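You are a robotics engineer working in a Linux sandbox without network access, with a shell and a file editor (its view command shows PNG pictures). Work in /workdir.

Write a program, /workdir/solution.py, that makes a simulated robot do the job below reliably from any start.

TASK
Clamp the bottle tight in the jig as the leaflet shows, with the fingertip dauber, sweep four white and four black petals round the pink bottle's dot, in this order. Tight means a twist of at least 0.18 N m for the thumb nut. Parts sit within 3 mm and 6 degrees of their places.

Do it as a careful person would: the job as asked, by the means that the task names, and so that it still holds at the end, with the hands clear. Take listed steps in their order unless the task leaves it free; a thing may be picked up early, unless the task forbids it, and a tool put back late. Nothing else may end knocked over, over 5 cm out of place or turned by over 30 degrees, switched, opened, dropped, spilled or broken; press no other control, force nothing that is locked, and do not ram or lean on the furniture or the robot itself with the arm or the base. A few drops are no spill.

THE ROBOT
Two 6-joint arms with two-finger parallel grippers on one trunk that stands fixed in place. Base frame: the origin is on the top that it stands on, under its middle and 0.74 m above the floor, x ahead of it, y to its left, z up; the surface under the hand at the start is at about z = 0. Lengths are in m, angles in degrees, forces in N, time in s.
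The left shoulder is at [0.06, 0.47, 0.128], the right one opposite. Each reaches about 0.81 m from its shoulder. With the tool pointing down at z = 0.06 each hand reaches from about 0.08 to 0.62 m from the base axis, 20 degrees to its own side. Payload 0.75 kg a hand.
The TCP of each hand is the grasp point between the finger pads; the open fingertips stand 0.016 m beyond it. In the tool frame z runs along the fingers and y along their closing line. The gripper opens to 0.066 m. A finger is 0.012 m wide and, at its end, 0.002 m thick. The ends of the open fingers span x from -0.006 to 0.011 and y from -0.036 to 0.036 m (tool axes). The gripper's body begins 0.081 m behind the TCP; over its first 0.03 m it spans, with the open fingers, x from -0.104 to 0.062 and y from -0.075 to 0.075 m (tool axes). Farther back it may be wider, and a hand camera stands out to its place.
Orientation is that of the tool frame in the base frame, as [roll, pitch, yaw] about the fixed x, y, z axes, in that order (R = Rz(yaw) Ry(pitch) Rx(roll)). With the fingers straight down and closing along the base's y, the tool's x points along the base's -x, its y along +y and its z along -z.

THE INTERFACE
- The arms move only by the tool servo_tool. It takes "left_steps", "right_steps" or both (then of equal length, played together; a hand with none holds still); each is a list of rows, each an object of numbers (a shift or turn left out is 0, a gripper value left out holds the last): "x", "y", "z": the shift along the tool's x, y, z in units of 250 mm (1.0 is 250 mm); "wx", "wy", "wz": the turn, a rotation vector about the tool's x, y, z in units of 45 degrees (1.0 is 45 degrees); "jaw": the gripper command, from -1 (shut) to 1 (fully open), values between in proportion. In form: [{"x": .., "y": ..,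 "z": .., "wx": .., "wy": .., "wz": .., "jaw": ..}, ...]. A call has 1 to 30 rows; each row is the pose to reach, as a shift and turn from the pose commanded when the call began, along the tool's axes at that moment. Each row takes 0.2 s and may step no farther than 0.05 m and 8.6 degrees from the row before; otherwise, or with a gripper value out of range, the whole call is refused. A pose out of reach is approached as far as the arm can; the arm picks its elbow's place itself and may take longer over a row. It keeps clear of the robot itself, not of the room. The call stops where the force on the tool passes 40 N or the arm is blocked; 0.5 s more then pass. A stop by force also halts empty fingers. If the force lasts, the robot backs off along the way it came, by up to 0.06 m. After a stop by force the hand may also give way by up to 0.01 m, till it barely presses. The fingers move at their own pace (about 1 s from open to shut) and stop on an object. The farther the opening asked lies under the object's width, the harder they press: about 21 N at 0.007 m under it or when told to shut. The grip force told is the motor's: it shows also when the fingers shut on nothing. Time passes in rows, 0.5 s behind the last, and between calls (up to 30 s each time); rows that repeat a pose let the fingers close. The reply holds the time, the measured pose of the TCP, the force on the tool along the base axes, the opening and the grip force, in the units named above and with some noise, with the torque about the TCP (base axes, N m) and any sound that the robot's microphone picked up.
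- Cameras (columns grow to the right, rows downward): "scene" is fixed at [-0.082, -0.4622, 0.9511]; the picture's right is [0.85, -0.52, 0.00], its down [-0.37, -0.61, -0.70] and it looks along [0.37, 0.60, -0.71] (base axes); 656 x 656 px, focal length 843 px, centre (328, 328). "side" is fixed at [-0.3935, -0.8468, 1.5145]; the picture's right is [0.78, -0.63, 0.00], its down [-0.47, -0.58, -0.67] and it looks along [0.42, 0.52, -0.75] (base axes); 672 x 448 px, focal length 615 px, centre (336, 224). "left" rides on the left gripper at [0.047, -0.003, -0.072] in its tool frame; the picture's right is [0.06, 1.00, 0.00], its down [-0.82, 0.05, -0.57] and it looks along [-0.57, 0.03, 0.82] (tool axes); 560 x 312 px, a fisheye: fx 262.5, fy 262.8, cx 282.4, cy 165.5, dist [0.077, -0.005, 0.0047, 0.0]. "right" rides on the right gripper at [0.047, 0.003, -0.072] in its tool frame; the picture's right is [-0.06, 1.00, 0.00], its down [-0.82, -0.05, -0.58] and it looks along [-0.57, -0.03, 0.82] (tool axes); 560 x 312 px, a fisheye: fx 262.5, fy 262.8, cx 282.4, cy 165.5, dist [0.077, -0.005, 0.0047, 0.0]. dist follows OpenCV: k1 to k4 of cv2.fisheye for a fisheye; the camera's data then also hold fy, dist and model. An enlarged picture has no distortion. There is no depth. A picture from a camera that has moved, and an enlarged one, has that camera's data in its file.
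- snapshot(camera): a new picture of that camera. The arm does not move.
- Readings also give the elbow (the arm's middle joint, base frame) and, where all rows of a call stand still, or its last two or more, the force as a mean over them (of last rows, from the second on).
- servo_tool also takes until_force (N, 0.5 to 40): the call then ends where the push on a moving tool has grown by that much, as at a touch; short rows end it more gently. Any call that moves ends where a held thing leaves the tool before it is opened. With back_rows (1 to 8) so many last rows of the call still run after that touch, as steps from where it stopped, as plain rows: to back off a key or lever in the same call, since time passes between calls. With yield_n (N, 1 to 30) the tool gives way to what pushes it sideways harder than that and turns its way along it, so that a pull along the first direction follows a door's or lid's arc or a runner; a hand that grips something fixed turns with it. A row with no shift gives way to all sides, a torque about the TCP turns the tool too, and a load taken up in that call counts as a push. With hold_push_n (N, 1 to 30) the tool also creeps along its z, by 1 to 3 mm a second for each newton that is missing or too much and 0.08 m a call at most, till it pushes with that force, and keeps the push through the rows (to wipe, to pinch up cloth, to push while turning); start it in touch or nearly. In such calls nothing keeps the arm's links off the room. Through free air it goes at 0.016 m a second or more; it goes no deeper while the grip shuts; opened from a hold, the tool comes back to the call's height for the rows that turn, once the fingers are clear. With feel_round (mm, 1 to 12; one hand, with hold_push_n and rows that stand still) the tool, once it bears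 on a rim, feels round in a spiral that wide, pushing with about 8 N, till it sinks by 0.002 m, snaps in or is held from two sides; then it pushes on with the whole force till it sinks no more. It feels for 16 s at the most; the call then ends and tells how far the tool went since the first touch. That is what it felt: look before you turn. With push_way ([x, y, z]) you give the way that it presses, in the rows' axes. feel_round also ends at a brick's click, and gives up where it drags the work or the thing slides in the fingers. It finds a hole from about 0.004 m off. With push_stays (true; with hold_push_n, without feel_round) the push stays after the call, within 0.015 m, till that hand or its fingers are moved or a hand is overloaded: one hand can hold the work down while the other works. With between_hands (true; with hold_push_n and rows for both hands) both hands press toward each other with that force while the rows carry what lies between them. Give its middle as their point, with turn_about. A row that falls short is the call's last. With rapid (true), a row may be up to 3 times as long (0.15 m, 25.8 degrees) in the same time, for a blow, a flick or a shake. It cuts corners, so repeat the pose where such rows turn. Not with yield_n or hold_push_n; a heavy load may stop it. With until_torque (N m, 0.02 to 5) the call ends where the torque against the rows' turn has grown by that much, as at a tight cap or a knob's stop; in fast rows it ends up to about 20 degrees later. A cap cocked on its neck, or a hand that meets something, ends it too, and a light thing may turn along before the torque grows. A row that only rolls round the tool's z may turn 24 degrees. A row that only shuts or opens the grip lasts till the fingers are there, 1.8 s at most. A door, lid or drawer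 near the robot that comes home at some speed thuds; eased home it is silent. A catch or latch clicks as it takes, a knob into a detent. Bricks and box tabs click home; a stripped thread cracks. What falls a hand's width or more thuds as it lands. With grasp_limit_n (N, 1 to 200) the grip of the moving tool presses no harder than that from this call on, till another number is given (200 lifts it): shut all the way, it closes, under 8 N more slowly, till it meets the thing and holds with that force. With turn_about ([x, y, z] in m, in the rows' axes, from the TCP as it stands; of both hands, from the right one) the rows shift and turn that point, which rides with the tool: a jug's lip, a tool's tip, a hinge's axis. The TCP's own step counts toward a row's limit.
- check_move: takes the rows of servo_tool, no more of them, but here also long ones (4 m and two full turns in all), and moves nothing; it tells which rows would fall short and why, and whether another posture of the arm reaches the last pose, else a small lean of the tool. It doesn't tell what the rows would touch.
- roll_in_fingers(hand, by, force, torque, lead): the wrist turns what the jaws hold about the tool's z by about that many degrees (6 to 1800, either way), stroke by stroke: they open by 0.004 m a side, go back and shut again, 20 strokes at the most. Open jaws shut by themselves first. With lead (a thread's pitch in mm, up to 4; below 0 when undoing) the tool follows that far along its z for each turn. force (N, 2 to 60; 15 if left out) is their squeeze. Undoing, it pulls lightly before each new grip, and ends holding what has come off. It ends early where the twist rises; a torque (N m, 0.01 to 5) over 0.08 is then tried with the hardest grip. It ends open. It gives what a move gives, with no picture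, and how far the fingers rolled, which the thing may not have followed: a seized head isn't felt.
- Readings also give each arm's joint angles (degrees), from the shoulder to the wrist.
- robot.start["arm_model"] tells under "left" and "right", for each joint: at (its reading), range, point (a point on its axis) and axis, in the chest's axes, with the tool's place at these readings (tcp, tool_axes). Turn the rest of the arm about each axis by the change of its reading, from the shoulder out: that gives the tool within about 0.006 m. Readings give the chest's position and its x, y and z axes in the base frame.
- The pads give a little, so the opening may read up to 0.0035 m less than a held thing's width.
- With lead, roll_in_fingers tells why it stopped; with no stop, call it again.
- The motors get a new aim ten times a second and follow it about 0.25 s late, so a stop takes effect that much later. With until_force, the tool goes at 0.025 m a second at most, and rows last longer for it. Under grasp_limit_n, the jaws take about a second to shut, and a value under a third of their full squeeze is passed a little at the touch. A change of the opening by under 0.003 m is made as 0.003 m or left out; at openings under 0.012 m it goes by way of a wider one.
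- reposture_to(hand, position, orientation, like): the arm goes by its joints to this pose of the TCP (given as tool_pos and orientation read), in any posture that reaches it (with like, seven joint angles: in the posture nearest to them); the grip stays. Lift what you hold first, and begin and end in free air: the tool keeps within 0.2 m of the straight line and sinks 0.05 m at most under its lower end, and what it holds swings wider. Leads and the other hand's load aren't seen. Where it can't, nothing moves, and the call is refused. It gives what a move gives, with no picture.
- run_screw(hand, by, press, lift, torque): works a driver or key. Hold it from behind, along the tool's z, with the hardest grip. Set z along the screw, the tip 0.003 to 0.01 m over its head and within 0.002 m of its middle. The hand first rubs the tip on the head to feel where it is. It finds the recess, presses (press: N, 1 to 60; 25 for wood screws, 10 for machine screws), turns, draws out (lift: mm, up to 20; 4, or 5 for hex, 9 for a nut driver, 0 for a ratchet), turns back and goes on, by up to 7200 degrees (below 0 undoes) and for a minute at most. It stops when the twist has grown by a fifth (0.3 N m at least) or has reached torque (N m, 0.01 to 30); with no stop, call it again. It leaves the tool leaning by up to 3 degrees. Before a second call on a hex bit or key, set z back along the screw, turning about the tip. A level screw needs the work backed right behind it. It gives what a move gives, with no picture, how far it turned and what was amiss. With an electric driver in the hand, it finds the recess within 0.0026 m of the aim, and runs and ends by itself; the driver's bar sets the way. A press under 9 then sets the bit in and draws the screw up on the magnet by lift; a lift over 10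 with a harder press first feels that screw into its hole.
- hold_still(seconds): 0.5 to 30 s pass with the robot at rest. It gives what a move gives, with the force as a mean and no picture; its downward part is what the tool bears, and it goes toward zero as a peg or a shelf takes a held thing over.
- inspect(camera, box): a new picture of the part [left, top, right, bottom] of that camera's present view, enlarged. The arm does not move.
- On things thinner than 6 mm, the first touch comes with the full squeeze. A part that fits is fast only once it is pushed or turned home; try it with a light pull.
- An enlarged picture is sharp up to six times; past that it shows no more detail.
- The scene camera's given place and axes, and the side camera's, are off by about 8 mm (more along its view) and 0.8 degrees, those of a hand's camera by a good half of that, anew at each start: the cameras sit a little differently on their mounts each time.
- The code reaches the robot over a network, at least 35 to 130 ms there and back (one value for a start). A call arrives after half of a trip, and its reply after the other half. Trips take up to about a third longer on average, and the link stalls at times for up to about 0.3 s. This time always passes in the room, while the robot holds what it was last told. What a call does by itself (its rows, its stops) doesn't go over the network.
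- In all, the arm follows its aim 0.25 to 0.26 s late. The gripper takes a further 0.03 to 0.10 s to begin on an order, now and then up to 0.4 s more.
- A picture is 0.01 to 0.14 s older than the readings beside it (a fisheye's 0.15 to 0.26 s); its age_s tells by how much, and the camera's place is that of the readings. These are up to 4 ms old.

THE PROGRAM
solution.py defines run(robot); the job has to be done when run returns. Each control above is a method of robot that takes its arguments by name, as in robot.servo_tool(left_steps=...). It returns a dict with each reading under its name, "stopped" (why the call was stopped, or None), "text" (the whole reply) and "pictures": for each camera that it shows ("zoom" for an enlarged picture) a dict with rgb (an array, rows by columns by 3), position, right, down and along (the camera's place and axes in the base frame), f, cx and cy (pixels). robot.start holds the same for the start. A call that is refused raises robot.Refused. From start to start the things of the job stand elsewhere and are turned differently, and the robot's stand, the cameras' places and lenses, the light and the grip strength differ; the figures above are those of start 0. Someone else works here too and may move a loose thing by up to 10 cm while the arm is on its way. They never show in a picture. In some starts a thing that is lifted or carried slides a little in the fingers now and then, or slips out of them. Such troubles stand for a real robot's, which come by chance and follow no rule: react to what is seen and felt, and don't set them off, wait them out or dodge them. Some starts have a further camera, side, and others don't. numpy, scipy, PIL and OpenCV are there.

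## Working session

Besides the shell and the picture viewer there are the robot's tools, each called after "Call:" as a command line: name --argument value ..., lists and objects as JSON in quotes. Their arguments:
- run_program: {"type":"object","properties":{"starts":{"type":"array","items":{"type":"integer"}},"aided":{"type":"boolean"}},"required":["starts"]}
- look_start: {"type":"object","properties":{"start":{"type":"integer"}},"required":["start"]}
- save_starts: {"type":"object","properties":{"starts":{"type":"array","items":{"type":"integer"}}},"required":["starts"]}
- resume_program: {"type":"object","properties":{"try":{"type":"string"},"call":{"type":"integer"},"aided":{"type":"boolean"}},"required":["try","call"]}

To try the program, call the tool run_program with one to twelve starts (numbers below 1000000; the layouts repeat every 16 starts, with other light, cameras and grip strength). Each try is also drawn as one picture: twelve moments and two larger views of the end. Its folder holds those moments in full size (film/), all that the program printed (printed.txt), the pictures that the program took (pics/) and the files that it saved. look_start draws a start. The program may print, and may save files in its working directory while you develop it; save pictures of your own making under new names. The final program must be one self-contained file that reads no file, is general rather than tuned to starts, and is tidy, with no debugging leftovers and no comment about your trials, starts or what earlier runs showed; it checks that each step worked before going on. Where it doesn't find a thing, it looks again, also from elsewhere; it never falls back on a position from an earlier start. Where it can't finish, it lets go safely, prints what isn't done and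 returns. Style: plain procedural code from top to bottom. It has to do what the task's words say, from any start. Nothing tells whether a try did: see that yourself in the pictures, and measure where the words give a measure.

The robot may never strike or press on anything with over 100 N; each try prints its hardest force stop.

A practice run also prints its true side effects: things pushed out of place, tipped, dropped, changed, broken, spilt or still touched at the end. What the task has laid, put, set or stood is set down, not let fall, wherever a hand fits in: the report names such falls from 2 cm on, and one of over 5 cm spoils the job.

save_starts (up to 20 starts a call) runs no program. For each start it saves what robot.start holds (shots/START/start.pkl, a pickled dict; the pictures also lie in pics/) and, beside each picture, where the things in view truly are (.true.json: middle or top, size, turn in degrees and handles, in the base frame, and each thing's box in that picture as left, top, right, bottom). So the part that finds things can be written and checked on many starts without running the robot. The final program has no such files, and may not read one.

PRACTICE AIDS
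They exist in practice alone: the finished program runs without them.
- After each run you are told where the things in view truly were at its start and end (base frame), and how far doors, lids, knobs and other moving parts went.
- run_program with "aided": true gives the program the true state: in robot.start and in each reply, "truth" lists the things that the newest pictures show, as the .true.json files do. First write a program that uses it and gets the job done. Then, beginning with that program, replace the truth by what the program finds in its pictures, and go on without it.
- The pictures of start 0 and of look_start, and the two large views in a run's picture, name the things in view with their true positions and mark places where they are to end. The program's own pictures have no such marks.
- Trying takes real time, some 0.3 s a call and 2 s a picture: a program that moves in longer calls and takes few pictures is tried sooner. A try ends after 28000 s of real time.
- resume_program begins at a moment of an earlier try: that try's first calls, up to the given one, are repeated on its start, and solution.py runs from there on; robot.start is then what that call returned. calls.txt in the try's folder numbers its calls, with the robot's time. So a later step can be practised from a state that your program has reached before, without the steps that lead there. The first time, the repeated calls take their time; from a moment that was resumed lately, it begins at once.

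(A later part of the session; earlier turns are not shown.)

View /tmp/m.png

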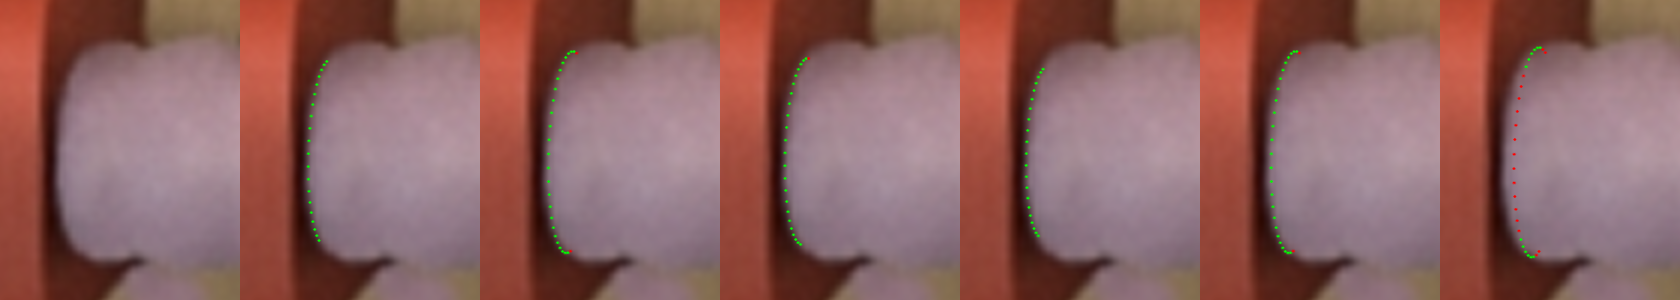

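```bash
cd /workdir; ls; ls src; cat build.sh; cat /tmp/x7.py; grep -n "def " src/h_handle.py src/k_main.py
```

```text
__pycache__
build.sh
dev.py
dev_hooks.py
dev_vis.py
last.sh
mont.py
pics
runs
shots
solution.py
src
start0
step.sh
sum.sh
tools
zs.py
a_geom.py
b_shapes.py
c_vision.py
d_arm.py
e_plan.py
f_look.py
g_find.py
g_survey.py
h_handle.py
i_nuts.py
j_paint.py
k_main.py
#!/bin/bash
# build.sh main.py : development build
cat src/[a-y]_*.py dev_hooks.py "$@" > solution.py && python3 -m py_compile solution.py

def tell(robot,what):
    p=robot.snapshot(camera='scene')
    T=sorted([t for t in p['truth'] if t['name'] in('bottle saddle','pink bottle','neck rest','end stop')],key=lambda t:t['centre'][1])
    print('TELL %-14s'%what,' | '.join('%s y%d t%d'%(t['name'].split()[-1][:3],round(t['centre'][1]*1000),t['tilt']) for t in T))
    return [t['centre'][1] for t in T if t['name']=='pink bottle'][0]
_slb=sight_laid_bottle
def sight_laid_bottle(arm,room,bottle):
    off=_slb(arm,room,bottle);RECORDS[-1]['true']=tell(arm['robot'],'laid %.1f'%(-off[0]/MM));return off
def truth(robot,*a): pass
def run(robot):
    robot,left,right,room=resume(robot,'/workdir/runs/053_startSS/state_NN.pkl')
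    arm=left
    try:
        bottle=loose(room,BOTTLE)[0]
        take_bottle(arm,room,bottle);lay_bottle(arm,room)
        sight_laid_bottle(arm,room,bottle)
        for target in (1,3,1,-1,1,3.5,1,-1.5,1):
            print('TARGET',target)
            shift_bottle(arm,room,bottle,laid(room['jig'],0)@shift(-target*MM))
            sight_laid_bottle(arm,room,bottle)
    except Failed as f: print('Stopped',f)
    finally: finish(robot)
src/h_handle.py:9:def grip_pose(x, z, pitch, tips=TIPS, across=0):
src/h_handle.py:14:def crampedness(arm, room, things, tool, opening):
src/h_handle.py:23:def yaws_of(part):
src/h_handle.py:27:def best_turn(arm, room, part, place, grip, opening):
src/h_handle.py:33:def awkwardness(tool, opening):
src/h_handle.py:40:def best_posture(sort, grip, opening):
src/h_handle.py:47:def righting_grips(sort, lying):
src/h_handle.py:64:def plan_righting(arm, room, part):
src/h_handle.py:76:def plan_grasp(arm, room, part, place):
src/h_handle.py:108:def plan_way_to(arm, room, parts, place):
src/h_handle.py:123:def come_to_part(arm, room, parts, place):
src/h_handle.py:138:def rise_clear(arm, room):
src/h_handle.py:155:def take(arm, room, parts, place):
src/h_handle.py:187:def off_place(arm, place):
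src/h_handle.py:192:def ease_down(arm, place, guided):
src/h_handle.py:214:def push_down(arm, force, rows, **options):
src/h_handle.py:218:def draw_back(arm, height):
src/h_handle.py:226:def let_go(arm, spare=SPARE + 1):
src/h_handle.py:234:def free_spot(arm, room, posture):
src/h_handle.py:256:def set_aside(arm, room):
src/h_handle.py:273:def fetch(arm, room, sort, place):
src/h_handle.py:294:def look_at_both(arm, room):
src/h_handle.py:302:def look_at_seated(arm, room, part):
src/h_handle.py:314:def is_seated(off):
src/h_handle.py:319:def put_in(arm, room, place, mouth):
src/h_handle.py:345:def fit_part(arm, room, sort, seat, mouth):
src/h_handle.py:374:def laid(jig, tilt):
src/h_handle.py:381:def pinched_at(arm):
src/h_handle.py:386:def pinch_neck(arm, bottle, grip):
src/h_handle.py:395:def take_bottle(arm, room, bottle):
src/h_handle.py:415:def lay_bottle(arm, room):
src/h_handle.py:440:def sight_laid_bottle(arm, room, bottle):
src/h_handle.py:454:def shift_bottle(arm, room, bottle, place):
src/h_handle.py:471:def centre_bottle(arm, room, bottle):
src/h_handle.py:482:def fit_bottle(arm, room):
src/k_main.py:12:def get_clear(arm, room):
src/k_main.py:30:def persist(arm, room, step, *arguments):
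src/k_main.py:46:def put_down(arm, room):
src/k_main.py:59:def survey(left, right, room):
src/k_main.py:71:def find_tools(arm, room):
src/k_main.py:81:def run(robot):
```

```bash
cd /workdir; cat src/h_handle.py src/k_main.py
```

```text
# ---------------------------------------------------------------- taking a part

RESTAGING = 15      # what it costs, in a grasp's plan, to set a part down once more
HOPELESS = 90       # the cost from which on a grasp is not tried
SPARE = 12          # how much wider than a part the fingers open, in millimetres


def grip_pose(x, z, pitch, tips=TIPS, across=0):
    """The tool in the frame of a part that it holds; unless it is turned across, its camera is on the part's +x side."""
    return shift(x * MM, 0, z * MM) @ turn("z", 180 + across) @ turn("y", pitch) @ DOWN @ inv(tips)


def crampedness(arm, room, things, tool, opening):
    """A cost for working at a tool pose: it grows as room runs out there, just above it and on the way in."""
    way = [angles_for(arm, T) for T in (tool, shift(z=0.025) @ tool, tool @ shift(z=-0.04))]
    if any(angles is None for angles in way):
        return np.inf
    room_left, wrist = clearance(arm, room, np.array(way), things, opening).min() / MM, abs(way[0][5])
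    return 3 * max(10 - room_left, 0) + 10 * max(3 - room_left, 0) + wrist / 100 + max(wrist - 155, 0) / 2


def yaws_of(part):
    return range(0, 360, 30) if part["kind"] is NUT else (0, 180)


def best_turn(arm, room, part, place, grip, opening):
    """The cost of putting a part in its place with this grip, and the turn of the part that keeps it lowest."""
    things = obstacles(arm, room, part)
    return min((crampedness(arm, room, things, place @ turn("z", yaw) @ grip, opening), yaw) for yaw in yaws_of(part))


def awkwardness(tool, opening):
    """A cost for the hand's lean and for nearing the table: the farther behind the fingertips, the more room it wants."""
    points = hand_skin(round(opening))
    over_table = (carry(tool, points)[:, 2] + 0.12 * (points[:, 2] - TIPS[2, 3])).min() / MM
    return 0.2 * lean_of(tool) + 4 * max(lean_of(tool) - 53, 0) + 5 * max(1 - over_table, 0)


def best_posture(sort, grip, opening):
    """The cost of setting a part down out of this grip, and the posture to set it in: the nearer to upright, the better."""
    choices = [(40 * rank + awkwardness(posture @ turn("z", yaw) @ grip, opening), posture @ turn("z", yaw))
               for (rank, posture), yaw in product(enumerate(sort["postures"]), (0, 180))]
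    return min(choices, key=lambda choice: choice[0])


def righting_grips(sort, lying):
    """The grips for a part that lies in this pose, the best first, each with its cost and the width that it closes on.

    The hand leans one way to take the part and the other way to set it down, which turns the part by a quarter.
    """
    closing_lines, choices = {"x": turn("z", 90), "y": np.eye(4), "z": turn("x", 90)}, []
    for (x, z, axis, width), yaw, side, pitch in product(sort["holds"], (0, 180), (0, 180), np.arange(0, 360, 7.5)):
        tips = turn("z", yaw) @ shift(x * MM, 0, z * MM) @ closing_lines[axis] @ turn("z", side) @ turn("y", pitch) @ DOWN
        if lean_of(lying @ tips) < 62 and abs((lying @ tips)[2, 1]) < 0.35:
            for depth in (6, 2):
                grip = tips @ shift(z=depth * MM) @ inv(TIPS)
                sight = 0.15 * lean_of(lying @ grip @ turn("y", -35))
                cost = awkwardness(lying @ grip, width + SPARE) + best_posture(sort, grip, width + SPARE)[0] + sight + 6 - depth
                choices.append((cost, grip, width))
    return sorted(choices, key=lambda choice: choice[0])


def plan_righting(arm, room, part):
    """Chooses how to take a fallen part. Returns a plan as plan_grasp does."""
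    best, things = (2 * HOPELESS, part, None, 0), obstacles(arm, room, part)
    for cost, grip, width in righting_grips(part["kind"], part["pose"]):
        if cost < best[0]:
            cramped = max(crampedness(arm, room, things, part["pose"] @ grip @ shift(z=back), width + SPARE) for back in (0, -0.03))
            if cramped < HOPELESS / 2 and cost + 2 * cramped < best[0]:
                best = cost + 2 * cramped, part, grip, width
    debug("righting", where(room, part["pose"]), "%.1f" % best[0], best[3], best[2] is not None and (lean_of(part["pose"] @ best[2]), lean_of(best_posture(part["kind"], best[2], best[3] + SPARE)[1] @ best[2])))
    return best


def plan_grasp(arm, room, part, place):
    """Chooses how to take a part so that there is room for the hand here and, if possible, at its place.

    Turns the part's frame to suit. Returns the plan's cost, the part, the grip (None if there is none) and the width
    that it closes on.
    """
    if has_fallen(part):
        return plan_righting(arm, room, part)
    grips, things = part["kind"]["grips"], obstacles(arm, room, part)
    cants = (0,) if part["pose"][2, 3] > 2 * MM else (0, 8, -8, 15, -15, 22, -22, 28, -28)
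    choices = sorted((k * 1.5 + abs(pitch) * 0.2 + abs(cant) * 0.6, k, pitch, cant)
                     for k, pitch, cant in product(range(len(grips)), (0, 10, -10, 20, -20, 30, -30), cants))
    best, put_costs = (HOPELESS, 0, None, 0), {}
    for cost, k, pitch, cant in choices:
        if cost > best[0]:
            break
        x, z, across, width = grips[k]
        grip = grip_pose(x, z, pitch, across=across) @ TIPS @ turn("x", cant) @ inv(TIPS)
        if not cant and (k, pitch) not in put_costs:
            put_costs[k, pitch] = min(best_turn(arm, room, part, place, grip, width + SPARE)[0], 2 * RESTAGING)
        cost += RESTAGING if cant else put_costs[k, pitch]
        for yaw in yaws_of(part) if cost < best[0] else ():
            total = cost + crampedness(arm, room, things, part["pose"] @ turn("z", yaw) @ grip, width + SPARE)
            if total < best[0]:
                best = total, yaw, grip, width
                chosen = k, pitch, cant  # debug
    cost, yaw, grip, width = best
    debug("grasp", where(room, part["pose"])[[0, 1, 5]], "%.1f" % cost, yaw, chosen if cost < HOPELESS else None)
    part["pose"] = part["pose"] @ turn("z", yaw)
    return cost, part, grip, width


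def plan_way_to(arm, room, parts, place):
    """The plan for the handiest of these parts or, if all are hemmed in, for a loose neighbour that is in the way."""
    plans = [plan_grasp(arm, room, part, place) for part in parts]
    plan = min(plans, key=lambda plan: (plan[2] is None, plan[0]))
    if plan[2] is not None:
        return plan
    points = np.array([carry(part["pose"], part["kind"]["skin"]) for part in parts])
    others = [other for other in obstacles(arm, room, *parts) if "kind" in other and other["kind"]["grips"] and not other.get("fitted")]
    for other in sorted(others, key=lambda other: distance_to([other], points).min()):
        plan = plan_grasp(arm, room, other, place)
        if plan[2] is not None and distance_to([other], points).min() < 0.04:
            return plan
    raise Failed("there is no room to take the " + parts[0]["kind"]["name"])


def come_to_part(arm, room, parts, place):
    """Brings the open hand over one of these parts, or one in their way. Returns it, the grip and the width that it closes on."""
    for _ in range(3):
        _, part, grip, width = plan_way_to(arm, room, parts, place)
        set_opening(arm, width + SPARE, 4)
        travel(arm, room, part["pose"] @ grip @ shift(z=-0.06))
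        view = snapshot(arm)
        if sight_part(arm, room, part, view):
            return part, grip, width
        if not sight_part(arm, room, part, view, 18, 25, askew=True):
            break
    forget(room, part)
    raise Failed("the %s is not where it was" % part["kind"]["name"])


def rise_clear(arm, room):
    """Raises the hand until it, or what it holds, is clear of everything, as far as there is room above."""
    for _ in range(8):
        points = carry(hand_pose(arm), cargo_of(arm) if arm["load"] else hand_skin(round(arm["opening"])))
        if points[:, 2].min() > (0.02 if arm["load"] else 0.11) and distance_to(obstacles(arm, room), points[None])[0] > 0.006:
            return
        above = angles_for(arm, shift(z=0.02) @ hand_pose(arm))
        if above is None:
            return
        here, higher = clearance(arm, room, np.array([arm["angles"], above]), [], arm["opening"])
        if higher < min(here - MM, 4 * MM):
            return
        glide(arm, shift(z=0.02) @ hand_pose(arm), 8, rest=0)
        if arm["load"]:
            sight_load(arm, room, snapshot(arm))


def take(arm, room, parts, place):
    """Takes up one of these parts, or one in their way, and measures how it sits in the fingers."""
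    part, grip, width = come_to_part(arm, room, parts, place)
    name = part["kind"]["name"]
    settle(arm, part["pose"] @ grip @ shift(z=-0.06), (2, 1.5, 5), 1.0)
    glide(arm, part["pose"] @ grip @ shift(z=-0.012), 10)
    if not sight_part(arm, room, part, snapshot(arm), 2, 2):
        raise Failed("the %s is not where it was" % name)
    settle(arm, part["pose"] @ grip @ shift(z=-0.012), (2, 1.5, 5), 1.0)
    glide(arm, part["pose"] @ grip, 10)
    settle(arm, part["pose"] @ grip, (1.0, 1.0, 1.5), 1.0)
    debug("settled", gap(part["pose"] @ grip, hand_pose(arm)))
    if np.linalg.norm(to_vector(inv(part["pose"] @ grip) @ hand_pose(arm))[:3]) > 5 * MM:
        raise Failed("the hand does not get to the " + name)
    arm["grip"] = inv(hand_pose(arm)) @ part["pose"]
    set_opening(arm, 0, 3)
    debug("closed", arm["opening"], arm["reply"][arm["side"] + "_grip_force"])
    if not width - 5 < arm["opening"] < width + 6:
        forget(room, part)
        raise Failed("the fingers missed the " + name)
    arm["load"] = part
    sight_load(arm, room, snapshot(arm))
    glide(arm, shift(z=0.03) @ hand_pose(arm), 8)
    sight_load(arm, room, snapshot(arm))
    rise_clear(arm, room)


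# ---------------------------------------------------------------- setting a part down

BEARING = 8.0      # the upward force that shows a part to bear on something; the joints' friction reads as half of it


def off_place(arm, place):
    """How far the held part is from a place, in that place's axes."""
    return to_vector(inv(place) @ hand_pose(arm) @ arm["grip"])


def ease_down(arm, place, guided):
    """Lowers the held part toward a place in small steps that also mend its line, until it bears on something.

    From so many millimetres above the place on, it is guided by its slot or stud and has some play.
    """
    play_in_slot, last = spread(1.2, 1.0), np.inf
    for _ in range(160):
        off = off_place(arm, place)
        stalled = off[2] > last - 0.4 * MM
        if arm["force"][2] > (BEARING if stalled else BEARING + 5) or off[2] < -2.5 * MM:
            break
        if off[2] < (guided - 3) * MM:
            stray = off - off.clip(-play_in_slot, play_in_slot)
            down = 2.0 * MM if np.abs(stray[:2]).max() < 0.7 * MM else 0.7 * MM
        else:
            stray = off
            down = 1.5 * MM if np.abs(off[:2]).max() < 0.5 * MM else 0.4 * MM
        aim, last = off - stray * [0.5, 0.5, 0, 0.6, 0.6, 0.6] - [0, 0, down, 0, 0, 0], off[2]
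        glide(arm, place @ from_vector(aim) @ inv(arm["grip"]), rest=0)
    debug("eased", show(off), arm["force"])


def push_down(arm, force, rows, **options):
    play(arm, [{}] * rows, hold_push_n=force, push_way=(-hand_pose(arm)[2, :3]).tolist(), **options)


def draw_back(arm, height):
    """Draws the fingers back along their length until their tips are above a height."""
    for _ in range(4):
        tips = hand_pose(arm) @ TIPS
        if tips[2, 3] < height:
            glide(arm, hand_pose(arm) @ shift(z=(height + 0.008 - tips[2, 3]) / tips[2, 2]), 12)


def let_go(arm, spare=SPARE + 1):
    """Opens the fingers and draws them back until they are clear of the part."""
    part, arm["load"] = arm["load"], None
    part["pose"] = hand_pose(arm) @ arm["grip"]
    set_opening(arm, arm["opening"] + spare, 3)
    draw_back(arm, carry(part["pose"], part["kind"]["skin"])[:, 2].max() + 0.02)


def free_spot(arm, room, posture):
    """The roomiest place on the table near by where the held part can be set in a posture and be taken again."""
    sort, here = arm["load"]["kind"], hand_pose(arm)[:3, 3]
    things, opening = obstacles(arm, room), min(round(arm["opening"]) + 30, FULL_OPENING)
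    tool = posture @ inv(arm["grip"])
    next_grip = grip_pose(*sort["grips"][0][:2], 0) if posture[2, 2] > 0.9 else righting_grips(sort, posture)[0][1]
    spots = np.array([pose(arm["foot"]) @ turn("z", bearing) @ shift(radius) @ turn("z", yaw) for bearing, radius, yaw
                      in product(range(-79, 10, 6), np.arange(0.22, 0.37, 0.02), range(0, 360, 45))])
    cloud = np.concatenate([carry(posture, sort["skin"])] + [carry(T, hand_skin(opening)[::6]) for T in (tool, posture @ next_grip)])
    merits = distance_to(things + room["walls"], np.array([carry(spot, cloud) for spot in spots]))
    best = np.inf, None
    for count, k in enumerate(np.argsort(0.03 * np.linalg.norm(spots[:, :3, 3] - here, axis=1) - merits)[:300]):
        cost = sum(crampedness(arm, room, things, spots[k] @ T, opening) for T in (tool, tool @ shift(z=-0.06), posture @ next_grip))
        best = min(best, (cost, k), key=lambda choice: choice[0])
        if best[0] < count / 10:
            break
    debug("spot cost", best[0], count, merits[best[1]] if best[1] is not None else None)
    if best[0] > HOPELESS:
        raise Failed("there is no free spot for the " + sort["name"])
    return spots[best[1]]


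def set_aside(arm, room):
    """Sets the held part on a free spot of the table: upright, or as near to that as the grip allows."""
    part = arm["load"]
    posture = best_posture(part["kind"], inv(arm["grip"]), arm["opening"] + SPARE)[1]
    spot = free_spot(arm, room, posture)
    debug("set aside at", where(room, spot), 180 - lean_of(posture), lean_of(posture @ inv(arm["grip"])))
    travel(arm, room, shift(z=0.03) @ spot @ posture @ inv(arm["grip"]))
    for height in (0.02, 0.006):
        sight_load(arm, room, snapshot(arm))
        settle(arm, shift(z=height) @ spot, (4, 4, 2), 1.0, point=arm["grip"] @ inv(posture))
    push_down(arm, 3, 8)
    debug("down", gap(spot, hand_pose(arm) @ arm["grip"] @ inv(posture)))
    let_go(arm)
    spot = part["pose"] @ inv(posture)
    part["pose"] = shift(*spot[:2, 3]) @ turn("z", heading(spot)) @ posture


def fetch(arm, room, sort, place):
    """Takes a part of a sort with a grip that suits its place, if need be by way of a free spot.

    Returns the part's turn at that place.
    """
    parts = loose(room, sort)
    for _ in range(6):
        if not arm["load"]:
            take(arm, room, parts, place)
        if arm["load"]["kind"] is sort:
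            parts = [arm["load"]]
            cost, yaw = best_turn(arm, room, arm["load"], place, inv(arm["grip"]), arm["opening"] + SPARE)
            debug("fetched", cost, arm["grip"][:3, 2], arm["grip"][:3, 3] / MM)
            if cost < 2 * RESTAGING and abs(arm["grip"][1, 2]) < np.sin(7 * DEG) and lean_of(arm["grip"]) < 36:
                return turn("z", yaw)
        set_aside(arm, room)
    raise Failed("the hand gets no good hold of the " + sort["name"])
< truncated lines 290-299 >
...nd_pose(arm)) + [p for p in room["parts"] if p is not arm["load"]])


def look_at_seated(arm, room, part):
    """Measures a part that the hand has let go of, if need be from higher up."""
    for mm in (2, 4, 8):
        view = snapshot(arm)
        sight_jig(arm, room, view)
        if sight_part(arm, room, part, view, mm, mm, mm / 2, askew=True):
            return
        glide(arm, shift(z=0.02) @ hand_pose(arm))
    forget(room, part)
    raise Failed("the %s is not seen in its place" % part["kind"]["name"])


def is_seated(off):
    """Whether a part that is so far off its place sits in it; the limits leave a margin for what the camera may be off."""
    return np.linalg.norm(off[:2]) < 2.5 * MM and abs(off[2]) < 4.5 * MM and np.linalg.norm(off[3:]) < 5 * DEG


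def put_in(arm, room, place, mouth):
    """Lowers the held part into its place in the jig, whose slot or stud begins mouth millimetres higher.

    Where the part bears on the rim, it feels round for its way in; failing that, it is lifted off and lined up again.
    """
    part, guided = arm["load"], min(mouth, SHANK_TOP - place[2, 3] / MM)
    travel(arm, room, shift(z=(mouth + 22) * MM) @ place @ inv(arm["grip"]))
    for _ in range(4):
        look_at_both(arm, room)
        settle(arm, shift(z=(mouth + 7) * MM) @ place, point=arm["grip"])
        look_at_both(arm, room)
        ease_down(arm, place, guided)
        if off_place(arm, place)[2] > 3 * MM:
            push_down(arm, 3, 5, feel_round=3)
            debug("felt", show(off_place(arm, place)), arm["force"], arm["reply"]["stopped"])
            ease_down(arm, place, guided)
        look_at_both(arm, room)
        debug("seen", show(off_place(arm, place)))
        if is_seated(off_place(arm, place)):
            let_go(arm)
            part["pose"] = place
            return
        glide(arm, shift(z=(mouth + 18) * MM - off_place(arm, place)[2]) @ hand_pose(arm), 5)
    raise Failed("the %s does not go into its place" % part["kind"]["name"])


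def fit_part(arm, room, sort, seat, mouth):
    """Puts a part of a sort on its seat in the jig, unless it is there already, and sees that it sits. Returns the part."""
    place = room["jig"]["pose"] @ pose(np.array(seat) * MM)
    part = min(loose(room, sort), key=lambda part: np.linalg.norm(part["pose"][:2, 3] - place[:2, 3]))
    if not arm["load"] and not has_fallen(part) and np.linalg.norm(part["pose"][:2, 3] - place[:2, 3]) < 0.015:
        grip = grip_pose(*sort["grips"][0][:2], 0)
        part["pose"] = place = place @ turn("z", best_turn(arm, room, part, place, grip, arm["opening"])[1])
        travel(arm, room, place @ grip @ shift(z=-0.07))
        look_at_seated(arm, room, part)
    if arm["load"] or not is_seated(to_vector(inv(place) @ part["pose"])):
        place = place @ fetch(arm, room, sort, place)
        part = arm["load"]
        part["pose"] = place      # should it leave the fingers near by, it is first looked for there
        put_in(arm, room, place, mouth)
        look_at_seated(arm, room, part)
    debug("SEATED", sort["name"], gap(place, part["pose"]))
    if not is_seated(to_vector(inv(place) @ part["pose"])):
        raise Failed("the %s does not sit right" % sort["name"])
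    part["fitted"] = True
    return part


# ---------------------------------------------------------------- the bottle

CORNER = shift(8.5 * MM, 0, 15 * MM)   # the fingertips' corner, about which the pinched bottle swivels
NECK_PINCH = -28.0
AXIS = 72.5                            # the height of the bottle's axis in the jig


def laid(jig, tilt):
    """The bottle's pose when it lies on the far saddle with its neck raised by so many degrees."""
    forward_by = 0.6 * max(tilt - 7, 0)
    return (jig["pose"] @ shift(0, (forward_by - 111) * MM, (AXIS + tilt / 15) * MM) @ turn("z", -90) @ turn("y", tilt)
            @ shift(-111 * MM))


def pinched_at(arm):
    """The place (x, z) of the fingertips' corner on the held bottle, in millimetres."""
    return (inv(arm["grip"]) @ CORNER)[[0, 2], 3] / MM


def pinch_neck(arm, bottle, grip):
    settle(arm, bottle["pose"] @ grip, (1.5, 1.0, 1.5), 1.0)
    set_opening(arm, 0, 3)
    debug("closed", arm["opening"])
    if not 36 < arm["opening"] < 56:
        raise Failed("the fingers missed the bottle's neck")
    arm["load"], arm["grip"] = bottle, inv(hand_pose(arm)) @ bottle["pose"]


def take_bottle(arm, room, bottle):
    """The body is wider than the grip: the leaning hand pinches the neck, whose end then bears on the palm."""
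    grip = grip_pose(NECK_PINCH, 0, 45, CORNER)
    set_opening(arm, FULL_OPENING, 4)
    travel(arm, room, shift(z=0.08) @ bottle["pose"] @ grip)
    for rise, mm in ((0.03, 6), (0.006, 3)):
        view = snapshot(arm)
        sight_jig(arm, room, view)
        if not sight_part(arm, room, bottle, view, mm, mm / 2):
            raise Failed("the bottle is not where it was")
        glide(arm, shift(z=rise) @ bottle["pose"] @ grip, 10)
    pinch_neck(arm, bottle, grip)
    arm["grip"] = inv(grip_pose(NECK_PINCH - 1.5, 0, 58, CORNER))
    glide(arm, shift(z=0.075) @ bottle["pose"] @ shift(0.008) @ grip, 6)
    debug("lifted", arm["opening"])
    glide(arm, shift(z=0.13) @ bottle["pose"] @ shift(0.008) @ grip, 8)
    sight_load(arm, room, snapshot(arm))
    debug("held", arm["opening"], pinched_at(arm))


def lay_bottle(arm, room):
    """Sets the bottle's base into the far saddle, then lowers its neck while the hand comes upright."""
    jig, bottle = room["jig"], arm["load"]
    bottle["pose"] = laid(jig, 0)      # should it leave the fingers, it is first looked for there
    glide(arm, shift(z=0.035) @ laid(jig, 20) @ inv(arm["grip"]), 12)
    look_at_both(arm, room)
    settle(arm, shift(z=0.012) @ laid(jig, 20), (2, 2, 3), 1.0, point=arm["grip"])
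    debug("over", show(off_place(arm, laid(jig, 20))), arm["opening"], pinched_at(arm))
    pinch, pitch = pinched_at(arm), np.arcsin(arm["grip"][2, 0]) / DEG
    path = [laid(jig, 20 - 11 * s ** 1.5) @ grip_pose(*pinch, pitch + (18 - pitch) * s, CORNER) for s in np.linspace(0, 1, 20)]
    follow(arm, inv(hand_pose(arm)) @ np.array([shift(z=0.008) @ path[0], shift(z=0.004) @ path[0]] + path))
    arm["grip"] = inv(grip_pose(*pinch, 18, CORNER))
    for tilt, ahead in ((7, 0), (3.5, 1.2), (0.8, 1.2)):
        look_at_both(arm, room)
        debug("low", tilt, show(off_place(arm, laid(jig, 0))), arm["opening"], pinched_at(arm))
        grip = grip_pose(*pinched_at(arm), 8 + tilt, CORNER)
        settle(arm, laid(jig, tilt) @ shift(-ahead * MM) @ grip @ CORNER, (1, 1, 2), 1.5, tries=8, point=CORNER)
        arm["grip"] = inv(grip)
    debug("down", show(off_place(arm, laid(jig, 0))), arm["opening"], arm["force"])
    push_down(arm, 3, 5)
    debug("pushed", show(off_place(arm, laid(jig, 0))), arm["opening"])
    let_go(arm, 15)
    bottle["pose"] = laid(jig, 0)


def sight_laid_bottle(arm, room, bottle):
    """Looks across the jig at the bottle, which may also lie aslant. Returns how far it is from its place."""
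    place = laid(room["jig"], 0)
    travel(arm, room, aimed(arm, carry(place, [-0.1, 0, 0]), 0.2, heading(room["jig"]["pose"]) + 180, 10))
    view = snapshot(arm)
    sight_jig(arm, room, view)
    bottle["pose"] = place
    record("laid", arm, view, room=pickle.dumps(room))
    if not sight_part(arm, room, bottle, view, 5, 0.5, 0.3, 0.7, askew=True):
        forget(room, bottle)
        raise Failed("the bottle is not seen in the jig")
    return to_vector(inv(place) @ bottle["pose"])


def shift_bottle(arm, room, bottle, place):
    """Shifts the laid bottle to a place near by. Its neck is raised for that, as the saddles would else only rock."""
    grip = grip_pose(-50, 0, -8, CORNER)
    set_opening(arm, 58, 2)
    travel(arm, room, bottle["pose"] @ grip @ shift(z=-0.055))
    sight_jig(arm, room, snapshot(arm))
    glide(arm, bottle["pose"] @ grip, 8)
    pinch_neck(arm, bottle, grip)
    held, goal = hand_pose(arm) @ CORNER, (place @ inv(arm["grip"]) @ CORNER)[:3, 3]
    raised = max(held[2, 3], goal[2] + 5 * MM)
    for point in ([*held[:2, 3], raised], [*goal[:2], raised], goal + [0, 0, 1.5 * MM]):
        settle(arm, pose(point, held[:3, :3]), (0.5, 2, 1.5), 3, tries=8, point=CORNER)
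        debug("slid", (hand_pose(arm) @ CORNER)[:3, 3] / MM - goal / MM, arm["force"]);truth(arm["robot"], "pink")
    push_down(arm, 3, 5)
    let_go(arm, 15)


def centre_bottle(arm, room, bottle):
    """Sees to it that the bottle lies midway between the end stops."""
    for limit in (1.2, 1.2, 1.2, 1.6, 1.6, 2.0):
        off = sight_laid_bottle(arm, room, bottle)
        debug("bottle off", show(off));truth(arm["robot"], "pink")
        if abs(off[0]) < limit * MM and is_seated(off) and abs(off[4]) < 2 * DEG:
            return
        shift_bottle(arm, room, bottle, laid(room["jig"], 0))
    raise Failed("the bottle does not lie midway between the end stops")


def fit_bottle(arm, room):
    """Lays the bottle into the saddles and the neck rest, unless it lies there already, and centres it."""
    bottle = loose(room, BOTTLE)[0]
    if not arm["load"] and not covers(room["jig"], bottle["pose"][:3, 3], 0):
        take_bottle(arm, room, bottle)
    if arm["load"]:
        lay_bottle(arm, room)
    centre_bottle(arm, room, bottle)
    bottle["fitted"] = True

# ---------------------------------------------------------------- the job

# For each arm: where it looks from, and what it looks for.
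DUTIES = {"left": (NEAR_FAN + FAR_FAN[::-1], ((BOTTLE, 1), (STOP, 2), (SADDLE, 2), (BAR, 1), (REST, 1), (NUT, 2))),
          "right": (FAR_FAN, ((HANDLE, 1),))}
# Petals: the paint, the distance from the dot in mm, and the angles at which the arc starts and ends.
PETALS = [("white", 15.3, *ends) for ends in ((-5, 95), (185, 85), (175, 275), (5, -95))]
PETALS += [("black", 13.3, *ends) for ends in ((-50, 50), (130, 230), (140, 40), (220, 320))]


def get_clear(arm, room):
    """After a failed step: finds out whether the hand still holds its part, and draws it away from the work."""
    note(arm, arm["robot"].hold_still(seconds=1.0))
    if arm["load"] and arm["opening"] < EMPTY:
        lost, arm["load"] = arm["load"], None
        astray = np.linalg.norm((hand_pose(arm) @ arm["grip"] - lost["pose"])[:2, 3]) > 0.02
        if lost["kind"] is DAUBER or (astray and lost["kind"] is not BOTTLE):
            forget(room, lost)
    if arm["load"]:
        glide(arm, shift(z=0.015) @ hand_pose(arm), 5)
        sight_load(arm, room, snapshot(arm))
    else:
        set_opening(arm, max(arm["opening"] + 10, 30), 3)
        if hand_pose(arm)[2, 3] < 0.17:
            glide(arm, hand_pose(arm) @ shift(z=-0.03), 8)
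    rise_clear(arm, room)


def persist(arm, room, step, *arguments):
    """Does a step; where it fails, gets clear, looks over the table again and starts it anew."""
    for attempt in range(6):
        try:
            if attempt:
                get_clear(arm, room)
                if not arm["load"] and room["walls"]:
                    find_loose(arm, room, *DUTIES[arm["side"]], upset=True)
            mark(step, arguments, attempt)
            return step(arm, room, *arguments)
        except Failed as failure:
            print("Trouble:", failure)
            trouble = failure
    raise trouble


def put_down(arm, room):
    """Ends an arm's work safely: stands whatever it holds on the table, and goes home."""
    get_clear(arm, room)
    if arm["load"]:
        if arm["load"]["kind"] is DAUBER:
            put_dauber_back(arm, room)
        elif arm["load"]["kind"] is BOTTLE:
            lay_bottle(arm, room)
        else:
            set_aside(arm, room)
    go_home(arm, room)


def survey(left, right, room):
    """Calibrates both arms on the jig, and finds the walls, the rack and the loose parts."""
    persist(right, room, calibrate_on_jig)
    views = persist(right, room, look_round, DUTIES["right"][0])
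    persist(right, room, go_home)
    persist(left, room, calibrate_on_jig)
    left_views = persist(left, room, look_round, DUTIES["left"][0])
    room["walls"] = find_walls(left_views + views)
    room["racks"] = find_rack(left, room, left_views)
    persist(left, room, find_loose, *DUTIES["left"], left_views)


def find_tools(arm, room):
    """Finds the dauber and the paints on the palette."""
    views = find_loose(arm, room, *DUTIES["right"])
    room["paints"] = find_paints(views, arm["foot"] + [0.35, 0.2, 0], 0.35)
    if not room["paints"]:
        room["paints"] = find_paints(look_round(arm, room, FAR_FAN, -10), arm["foot"] + [0.35, 0.2, 0], 0.35)
    if not room["paints"]:
        raise Failed("the palette is not found")


def run(robot):
    robot = Counter(robot)
    left, right = new_arm(robot, "left"), new_arm(robot, "right")
    room = {"jig": None, "racks": [], "parts": [], "walls": [], "paints": None, "dot": None}
    STATE.update(robot=robot, left=left, right=right, room=room)
    to_do = ["saddles", "end stops", "neck rest", "bottle", "clamp bar", "thumb nuts", "white petals", "black petals",
             "dauber back in its block"]
    arm = None
    try:
        room["jig"] = find_jig(robot)
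        survey(left, right, room)
        arm = left
        for y in (-105, -15):
            persist(arm, room, fit_part, SADDLE, (0, y, SLOT_FLOOR), 12)
        to_do.remove("saddles")
        for y in (-154, 154):
            persist(arm, room, fit_part, STOP, (0, y, SLOT_FLOOR), 12)
        to_do.remove("end stops")
        persist(arm, room, fit_part, REST, (0, 90, PLATE), 105)
        to_do.remove("neck rest")
        persist(arm, room, fit_bottle)
        to_do.remove("bottle")
        persist(arm, room, fit_part, BAR, (0, 90, 92), 31)
        to_do.remove("clamp bar")
        nuts = []
        for x, y in STUDS[::-1]:
            nuts.append(persist(arm, room, fit_part, NUT, (x, y, 113), 10))
            persist(arm, room, fasten, nuts[-1])
        persist(arm, room, fasten, nuts[0])
        to_do.remove("thumb nuts")
        persist(arm, room, go_home)

        arm = right
        persist(arm, room, find_tools)
        for paint in ("white", "black"):
            for petal in PETALS:
                if petal[0] == paint and not any(persist(arm, room, paint_petal, *petal) for _ in range(2)):
                    print("A %s petal is swept, but hardly shows." % paint)
            to_do.remove(paint + " petals")
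        persist(arm, room, put_dauber_back)
        to_do.remove("dauber back in its block")
        persist(arm, room, go_home)
        print("The bottle is clamped and the petals are painted.")
    except Failed as failure:
        print("Stopped: %s. Not done: %s." % (failure, ", ".join(to_do) or "going home"))
        for _ in range(3 if arm else 0):
            try:
                put_down(arm, room)
                break
            except Failed as further:
                print("Trouble:", further)
    finally:
        finish(robot)
```

```bash
cd /workdir; cat dev_hooks.py tools/common.py sum.sh; cat tools/strip.py
```

```text
import pickle
np.set_printoptions(precision=2,suppress=True,linewidth=200)
TRACE=[];RECORDS=[];KEPT=[0]
import builtins,os
def print(*a,flush=True):
    if os.getcwd()=='/workdir': return builtins.print(*a,flush=True)
    with open('log.txt','a') as f: builtins.print(*a,file=f)
def debug(*a): print(*a)
def show(v): return np.r_[v[:3]/MM,v[3:]/DEG]
def gap(A,B): return show(to_vector(inv(A)@B))
def draw(view,camera,things,blockers=(),scale=2,col=(255,0,0)):
    im=cv2.resize(view['rgb'],None,fx=scale,fy=scale,interpolation=cv2.INTER_CUBIC)
    for t in things:
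        e=visible_edges(view,camera,t,list(things)+list(blockers))
        if not len(e): continue
        px,n=traces(view,inv(camera)@t['pose'],e)
        o,s=nearest_steps(view,px,n,2,t["shape"].get("tint"))
        for p,oo,ss in zip((px+0.5)*scale-0.5,o,s):
            cv2.circle(im,(int(round(p[0]*16)),int(round(p[1]*16))),12,(0,255,0) if abs(oo)<1.2 and ss>0.055 else col,-1,cv2.LINE_AA,4)
    return im
def keep(name,view,camera,things,blockers=()):
    KEPT[0]+=1
    cv2.imwrite('k%03d_%s.jpg'%(KEPT[0],name),draw(view,camera,things,blockers,2 if view.get('model')=='fisheye' else 1)[...,::-1])
    print('   [k%03d]'%KEPT[0])
def record(name,arm,view,**more):
    RECORDS.append(dict(name=name,side=arm['side'],view={k:x for k,x in view.items() if k not in("image","tones","open","blockers")},tool=hand_pose(arm),mount=arm['mount'],angles=arm['angles'],read=arm['read'],opening=arm['opening'],errors=arm['errors'],**more))
def dump():
    pickle.dump(RECORDS,open('records.pkl','wb'));np.savetxt('trace.txt',np.array(TRACE),'%.2f')
class Counter:
    def __init__(s,r): s.r=r; s.n=0; s.start=r.start; s.Refused=r.Refused
    def __getattr__(s,k):
        f=getattr(s.r,k)
        def g(**kw):
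            s.n+=1; return f(**kw)
        return g
def save_state(name,robot,**state):
    def strip(o):
        return {k:(None if k in('robot','reply') else v) for k,v in o.items()} if isinstance(o,dict) and 'robot' in o else o
    pickle.dump({'n':robot.n,**{k:strip(v) for k,v in state.items()}},open('state_%s.pkl'%name,'wb'))
    print('STATE',name,'after call',robot.n,flush=True)
def load_state(path,robot):
    st=pickle.load(open(path,'rb'));kinds={k['name']:k for k in(SADDLE,STOP,REST,BOTTLE,BAR,NUT,HOLDER,HANDLE)}
    robot.n=st.get('n',273)
    for v in st.values():
        if isinstance(v,dict) and 'robot' in v: v['robot']=robot;note(v,robot.hold_still(seconds=0.5))
    for p in st['room']['parts']:
        p['kind']=kinds.get(p['kind']['name'],p['kind']);p['shape']=p['kind']['shape']
    return st
def refresh(room):
    room['jig']['shape']=jig_shape()
    for f in room['fixtures']+room['walls']: f['shape'].setdefault('tint',None)
STATE={}
def mark(step,arguments,attempt):
    robot=STATE['robot'];k=STATE['k']=STATE.get('k',0)+1
    name=step.__name__+''.join(' '+(a['name'] if isinstance(a,dict) and 'name' in a else str(a) if isinstance(a,(str,int,float)) or (isinstance(a,tuple) and not isinstance(a[0],tuple)) else '') for a in arguments)
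    print('=====',k,name,'attempt',attempt,'call',robot.n,'t',max(STATE[s]['reply']['t'] for s in('left','right')))
    def strip(o): return {k:(None if k in('robot','reply') else v) for k,v in o.items()}
    pickle.dump({'n':robot.n,'left':strip(STATE['left']),'right':strip(STATE['right']),'room':STATE['room']},open('state_%02d.pkl'%k,'wb'))
def finish(robot):
    print('===== END call',robot.n,'t',max(STATE[s]['reply']['t'] for s in('left','right')));dump()
def resume(robot,path):
    robot=Counter(robot);st=pickle.load(open(path,'rb'))
    kinds={(k['name'],len(k['skin'])):k for k in(SADDLE,STOP,REST,BOTTLE,BAR,NUT,HOLDER,HANDLE,DAUBER)}
    robot.n=st['n']
    for s in('left','right'): st[s]['robot']=robot
    reply=robot.hold_still(seconds=0.5)
    for s in('left','right'): note(st[s],reply)
    for p in st['room']['parts']:
        p['kind']=kinds.get((p['kind']['name'],len(p['kind']['skin'])),NUT);p['shape']=p['kind']['shape']
    for t in [st['room']['jig']]: t.setdefault('doubt',np.zeros((6,6)))
    STATE.update(robot=robot,left=st['left'],right=st['right'],room=st['room'])
    return robot,st['left'],st['right'],st['room']

NAMES={'bottle saddle':SADDLE,'end stop':STOP,'neck rest':REST,'clamp bar':BAR,'thumb nut':NUT,'pink bottle':BOTTLE}
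TRUE_JIG=shift(0.275,0.11)
def truth_room(robot,room):
    F=room['jig']['pose']@inv(TRUE_JIG)
    room['parts']=[]
    for t in robot.start['truth']:
        if t['name'] in NAMES:
            k=NAMES[t['name']]
            T=shift(t['centre'][0],t['centre'][1],t['foot_top_z'][0])@turn('z',t['yaw']+90) if k is not BOTTLE else shift(*t['centre'])@turn('z',-90)
            room['parts'].append({**placed(k['shape'],F@T),'kind':k})
    room['fixtures']=[room['jig'],placed(rack_shape(),F@shift(0.43,0.41))]
    room['walls']=[placed(shape([],[block((-600,900),(622,900),(-10,900)),block((-600,900),(575,900),(250,900)),solid([(x,y,z) for x,z in((530,0),(610,270),(900,0),(900,270)) for y in(-600,340)]),solid([(x,y,z) for x,z in((580,0),(630,270),(900,0),(900,270)) for y in(340,700)])]),F)]
def survey_views(arm,room):
    for bearing,radius,lean in((-2,0.27,25),(-22,0.27,25),(-42,0.27,25),(-62,0.27,25),(-82,0.27,25),(-50,0.42,10),(-28,0.42,10),(-5,0.40,10)):
        T=pose(arm['foot']+arm['errors'][10:]*MM)@turn('z',bearing)@shift(radius,0,0.25)@turn('y',lean)@DOWN
        travel(arm,room,T); record('survey',arm,snapshot(arm))
def where(room,T): return gap(room['jig']['pose'],T)
def truth(robot,name,camera='side'):
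    if 'truth' not in robot.start: return
    p=robot.snapshot(camera=camera if camera in robot.start['pictures'] else 'scene');print('   TRUTH',[(t['centre'],t['yaw'],t['tilt']) for t in p['truth'] if name in t['name'] and (name!='nut' or t['centre'][2]>.02)])
#!/bin/bash
# sum.sh run : steps and troubles of each start
for d in $(ls -d runs/$1_start* | sort -t t -k3 -n); do echo "## $d"; awk '/^=====/{s=$2" "$3" "$4" "$5" "$6" "$7" "$8" "$9" "$10" "$11; sub(/attempt/,"a",s); last=$0} /^Trouble|^Stopped|^The bottle|^FAILED/{print "  ["s"] "$0} END{print "  "last}' $d/log.txt | cut -c1-200; tail -3 $d/printed.txt; done
"""Derives the tidy program from src and reports leftovers."""
import ast,glob,re,sys,builtins
text=''.join(open(f).read() for f in sorted(glob.glob('/workdir/src/[a-y]_*.py')))
out=[]
for line in text.split('\n'):
    if line.rstrip().endswith('# debug') or re.match(r'\s*(debug|keep|record|truth|mark|finish|STATE\.update)\(',line) or line.strip() in('robot = Counter(robot)','finally:'): continue
    out.append(line)
text='\n'.join(out)
open(sys.argv[1],'w').write(text)
tree=ast.parse(text)
loads={n.id for n in ast.walk(tree) if isinstance(n,ast.Name) and isinstance(n.ctx,ast.Load)}
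top=set()
for n in tree.body:
    names=[n.name] if isinstance(n,ast.FunctionDef) else [a.asname or a.name for a in n.names] if isinstance(n,(ast.Import,ast.ImportFrom)) else [n.name] if isinstance(n,ast.ClassDef) else [m.id for m in ast.walk(n) if isinstance(m,ast.Name) and isinstance(m.ctx,ast.Store)]
    for x in names:
        top.add(x)
        if x not in loads and x!='run': print('unused top',x)
for f in [n for n in tree.body if isinstance(n,ast.FunctionDef)]:
    ld={n.id for n in ast.walk(f) if isinstance(n,ast.Name) and isinstance(n.ctx,ast.Load)}
    st={n.id for n in ast.walk(f) if isinstance(n,ast.Name) and isinstance(n.ctx,ast.Store)}|{a.arg for n in ast.walk(f) if isinstance(n,ast.arguments) for a in n.args+[x for x in(n.vararg,n.kwarg) if x]}|{n.name for n in ast.walk(f) if isinstance(n,(ast.FunctionDef,ast.ExceptHandler)) and n is not f and n.name}
    for x in st-ld-{'_'}: print('unused',x,'in',f.name)
    for x in ld-st-top-set(dir(builtins)): print('undefined',x,'in',f.name)
    for x in st&top: print('shadows',x,'in',f.name)
    # defaults never overridden
    calls=[c for c in ast.walk(tree) if isinstance(c,ast.Call) and isinstance(c.func,ast.Name) and c.func.id==f.name]
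    for k,a in enumerate(f.args.args):
        if k>=len(f.args.args)-len(f.args.defaults) and calls and not any(len(c.args)>k or any(isinstance(x,ast.Starred) for x in c.args) or any(w.arg==a.arg for w in c.keywords) for c in calls): print('never passed',a.arg,'of',f.name)
print(len(out),'lines; longest',max(map(len,out)),'over 130:',sum(len(l)>130 for l in out))
```

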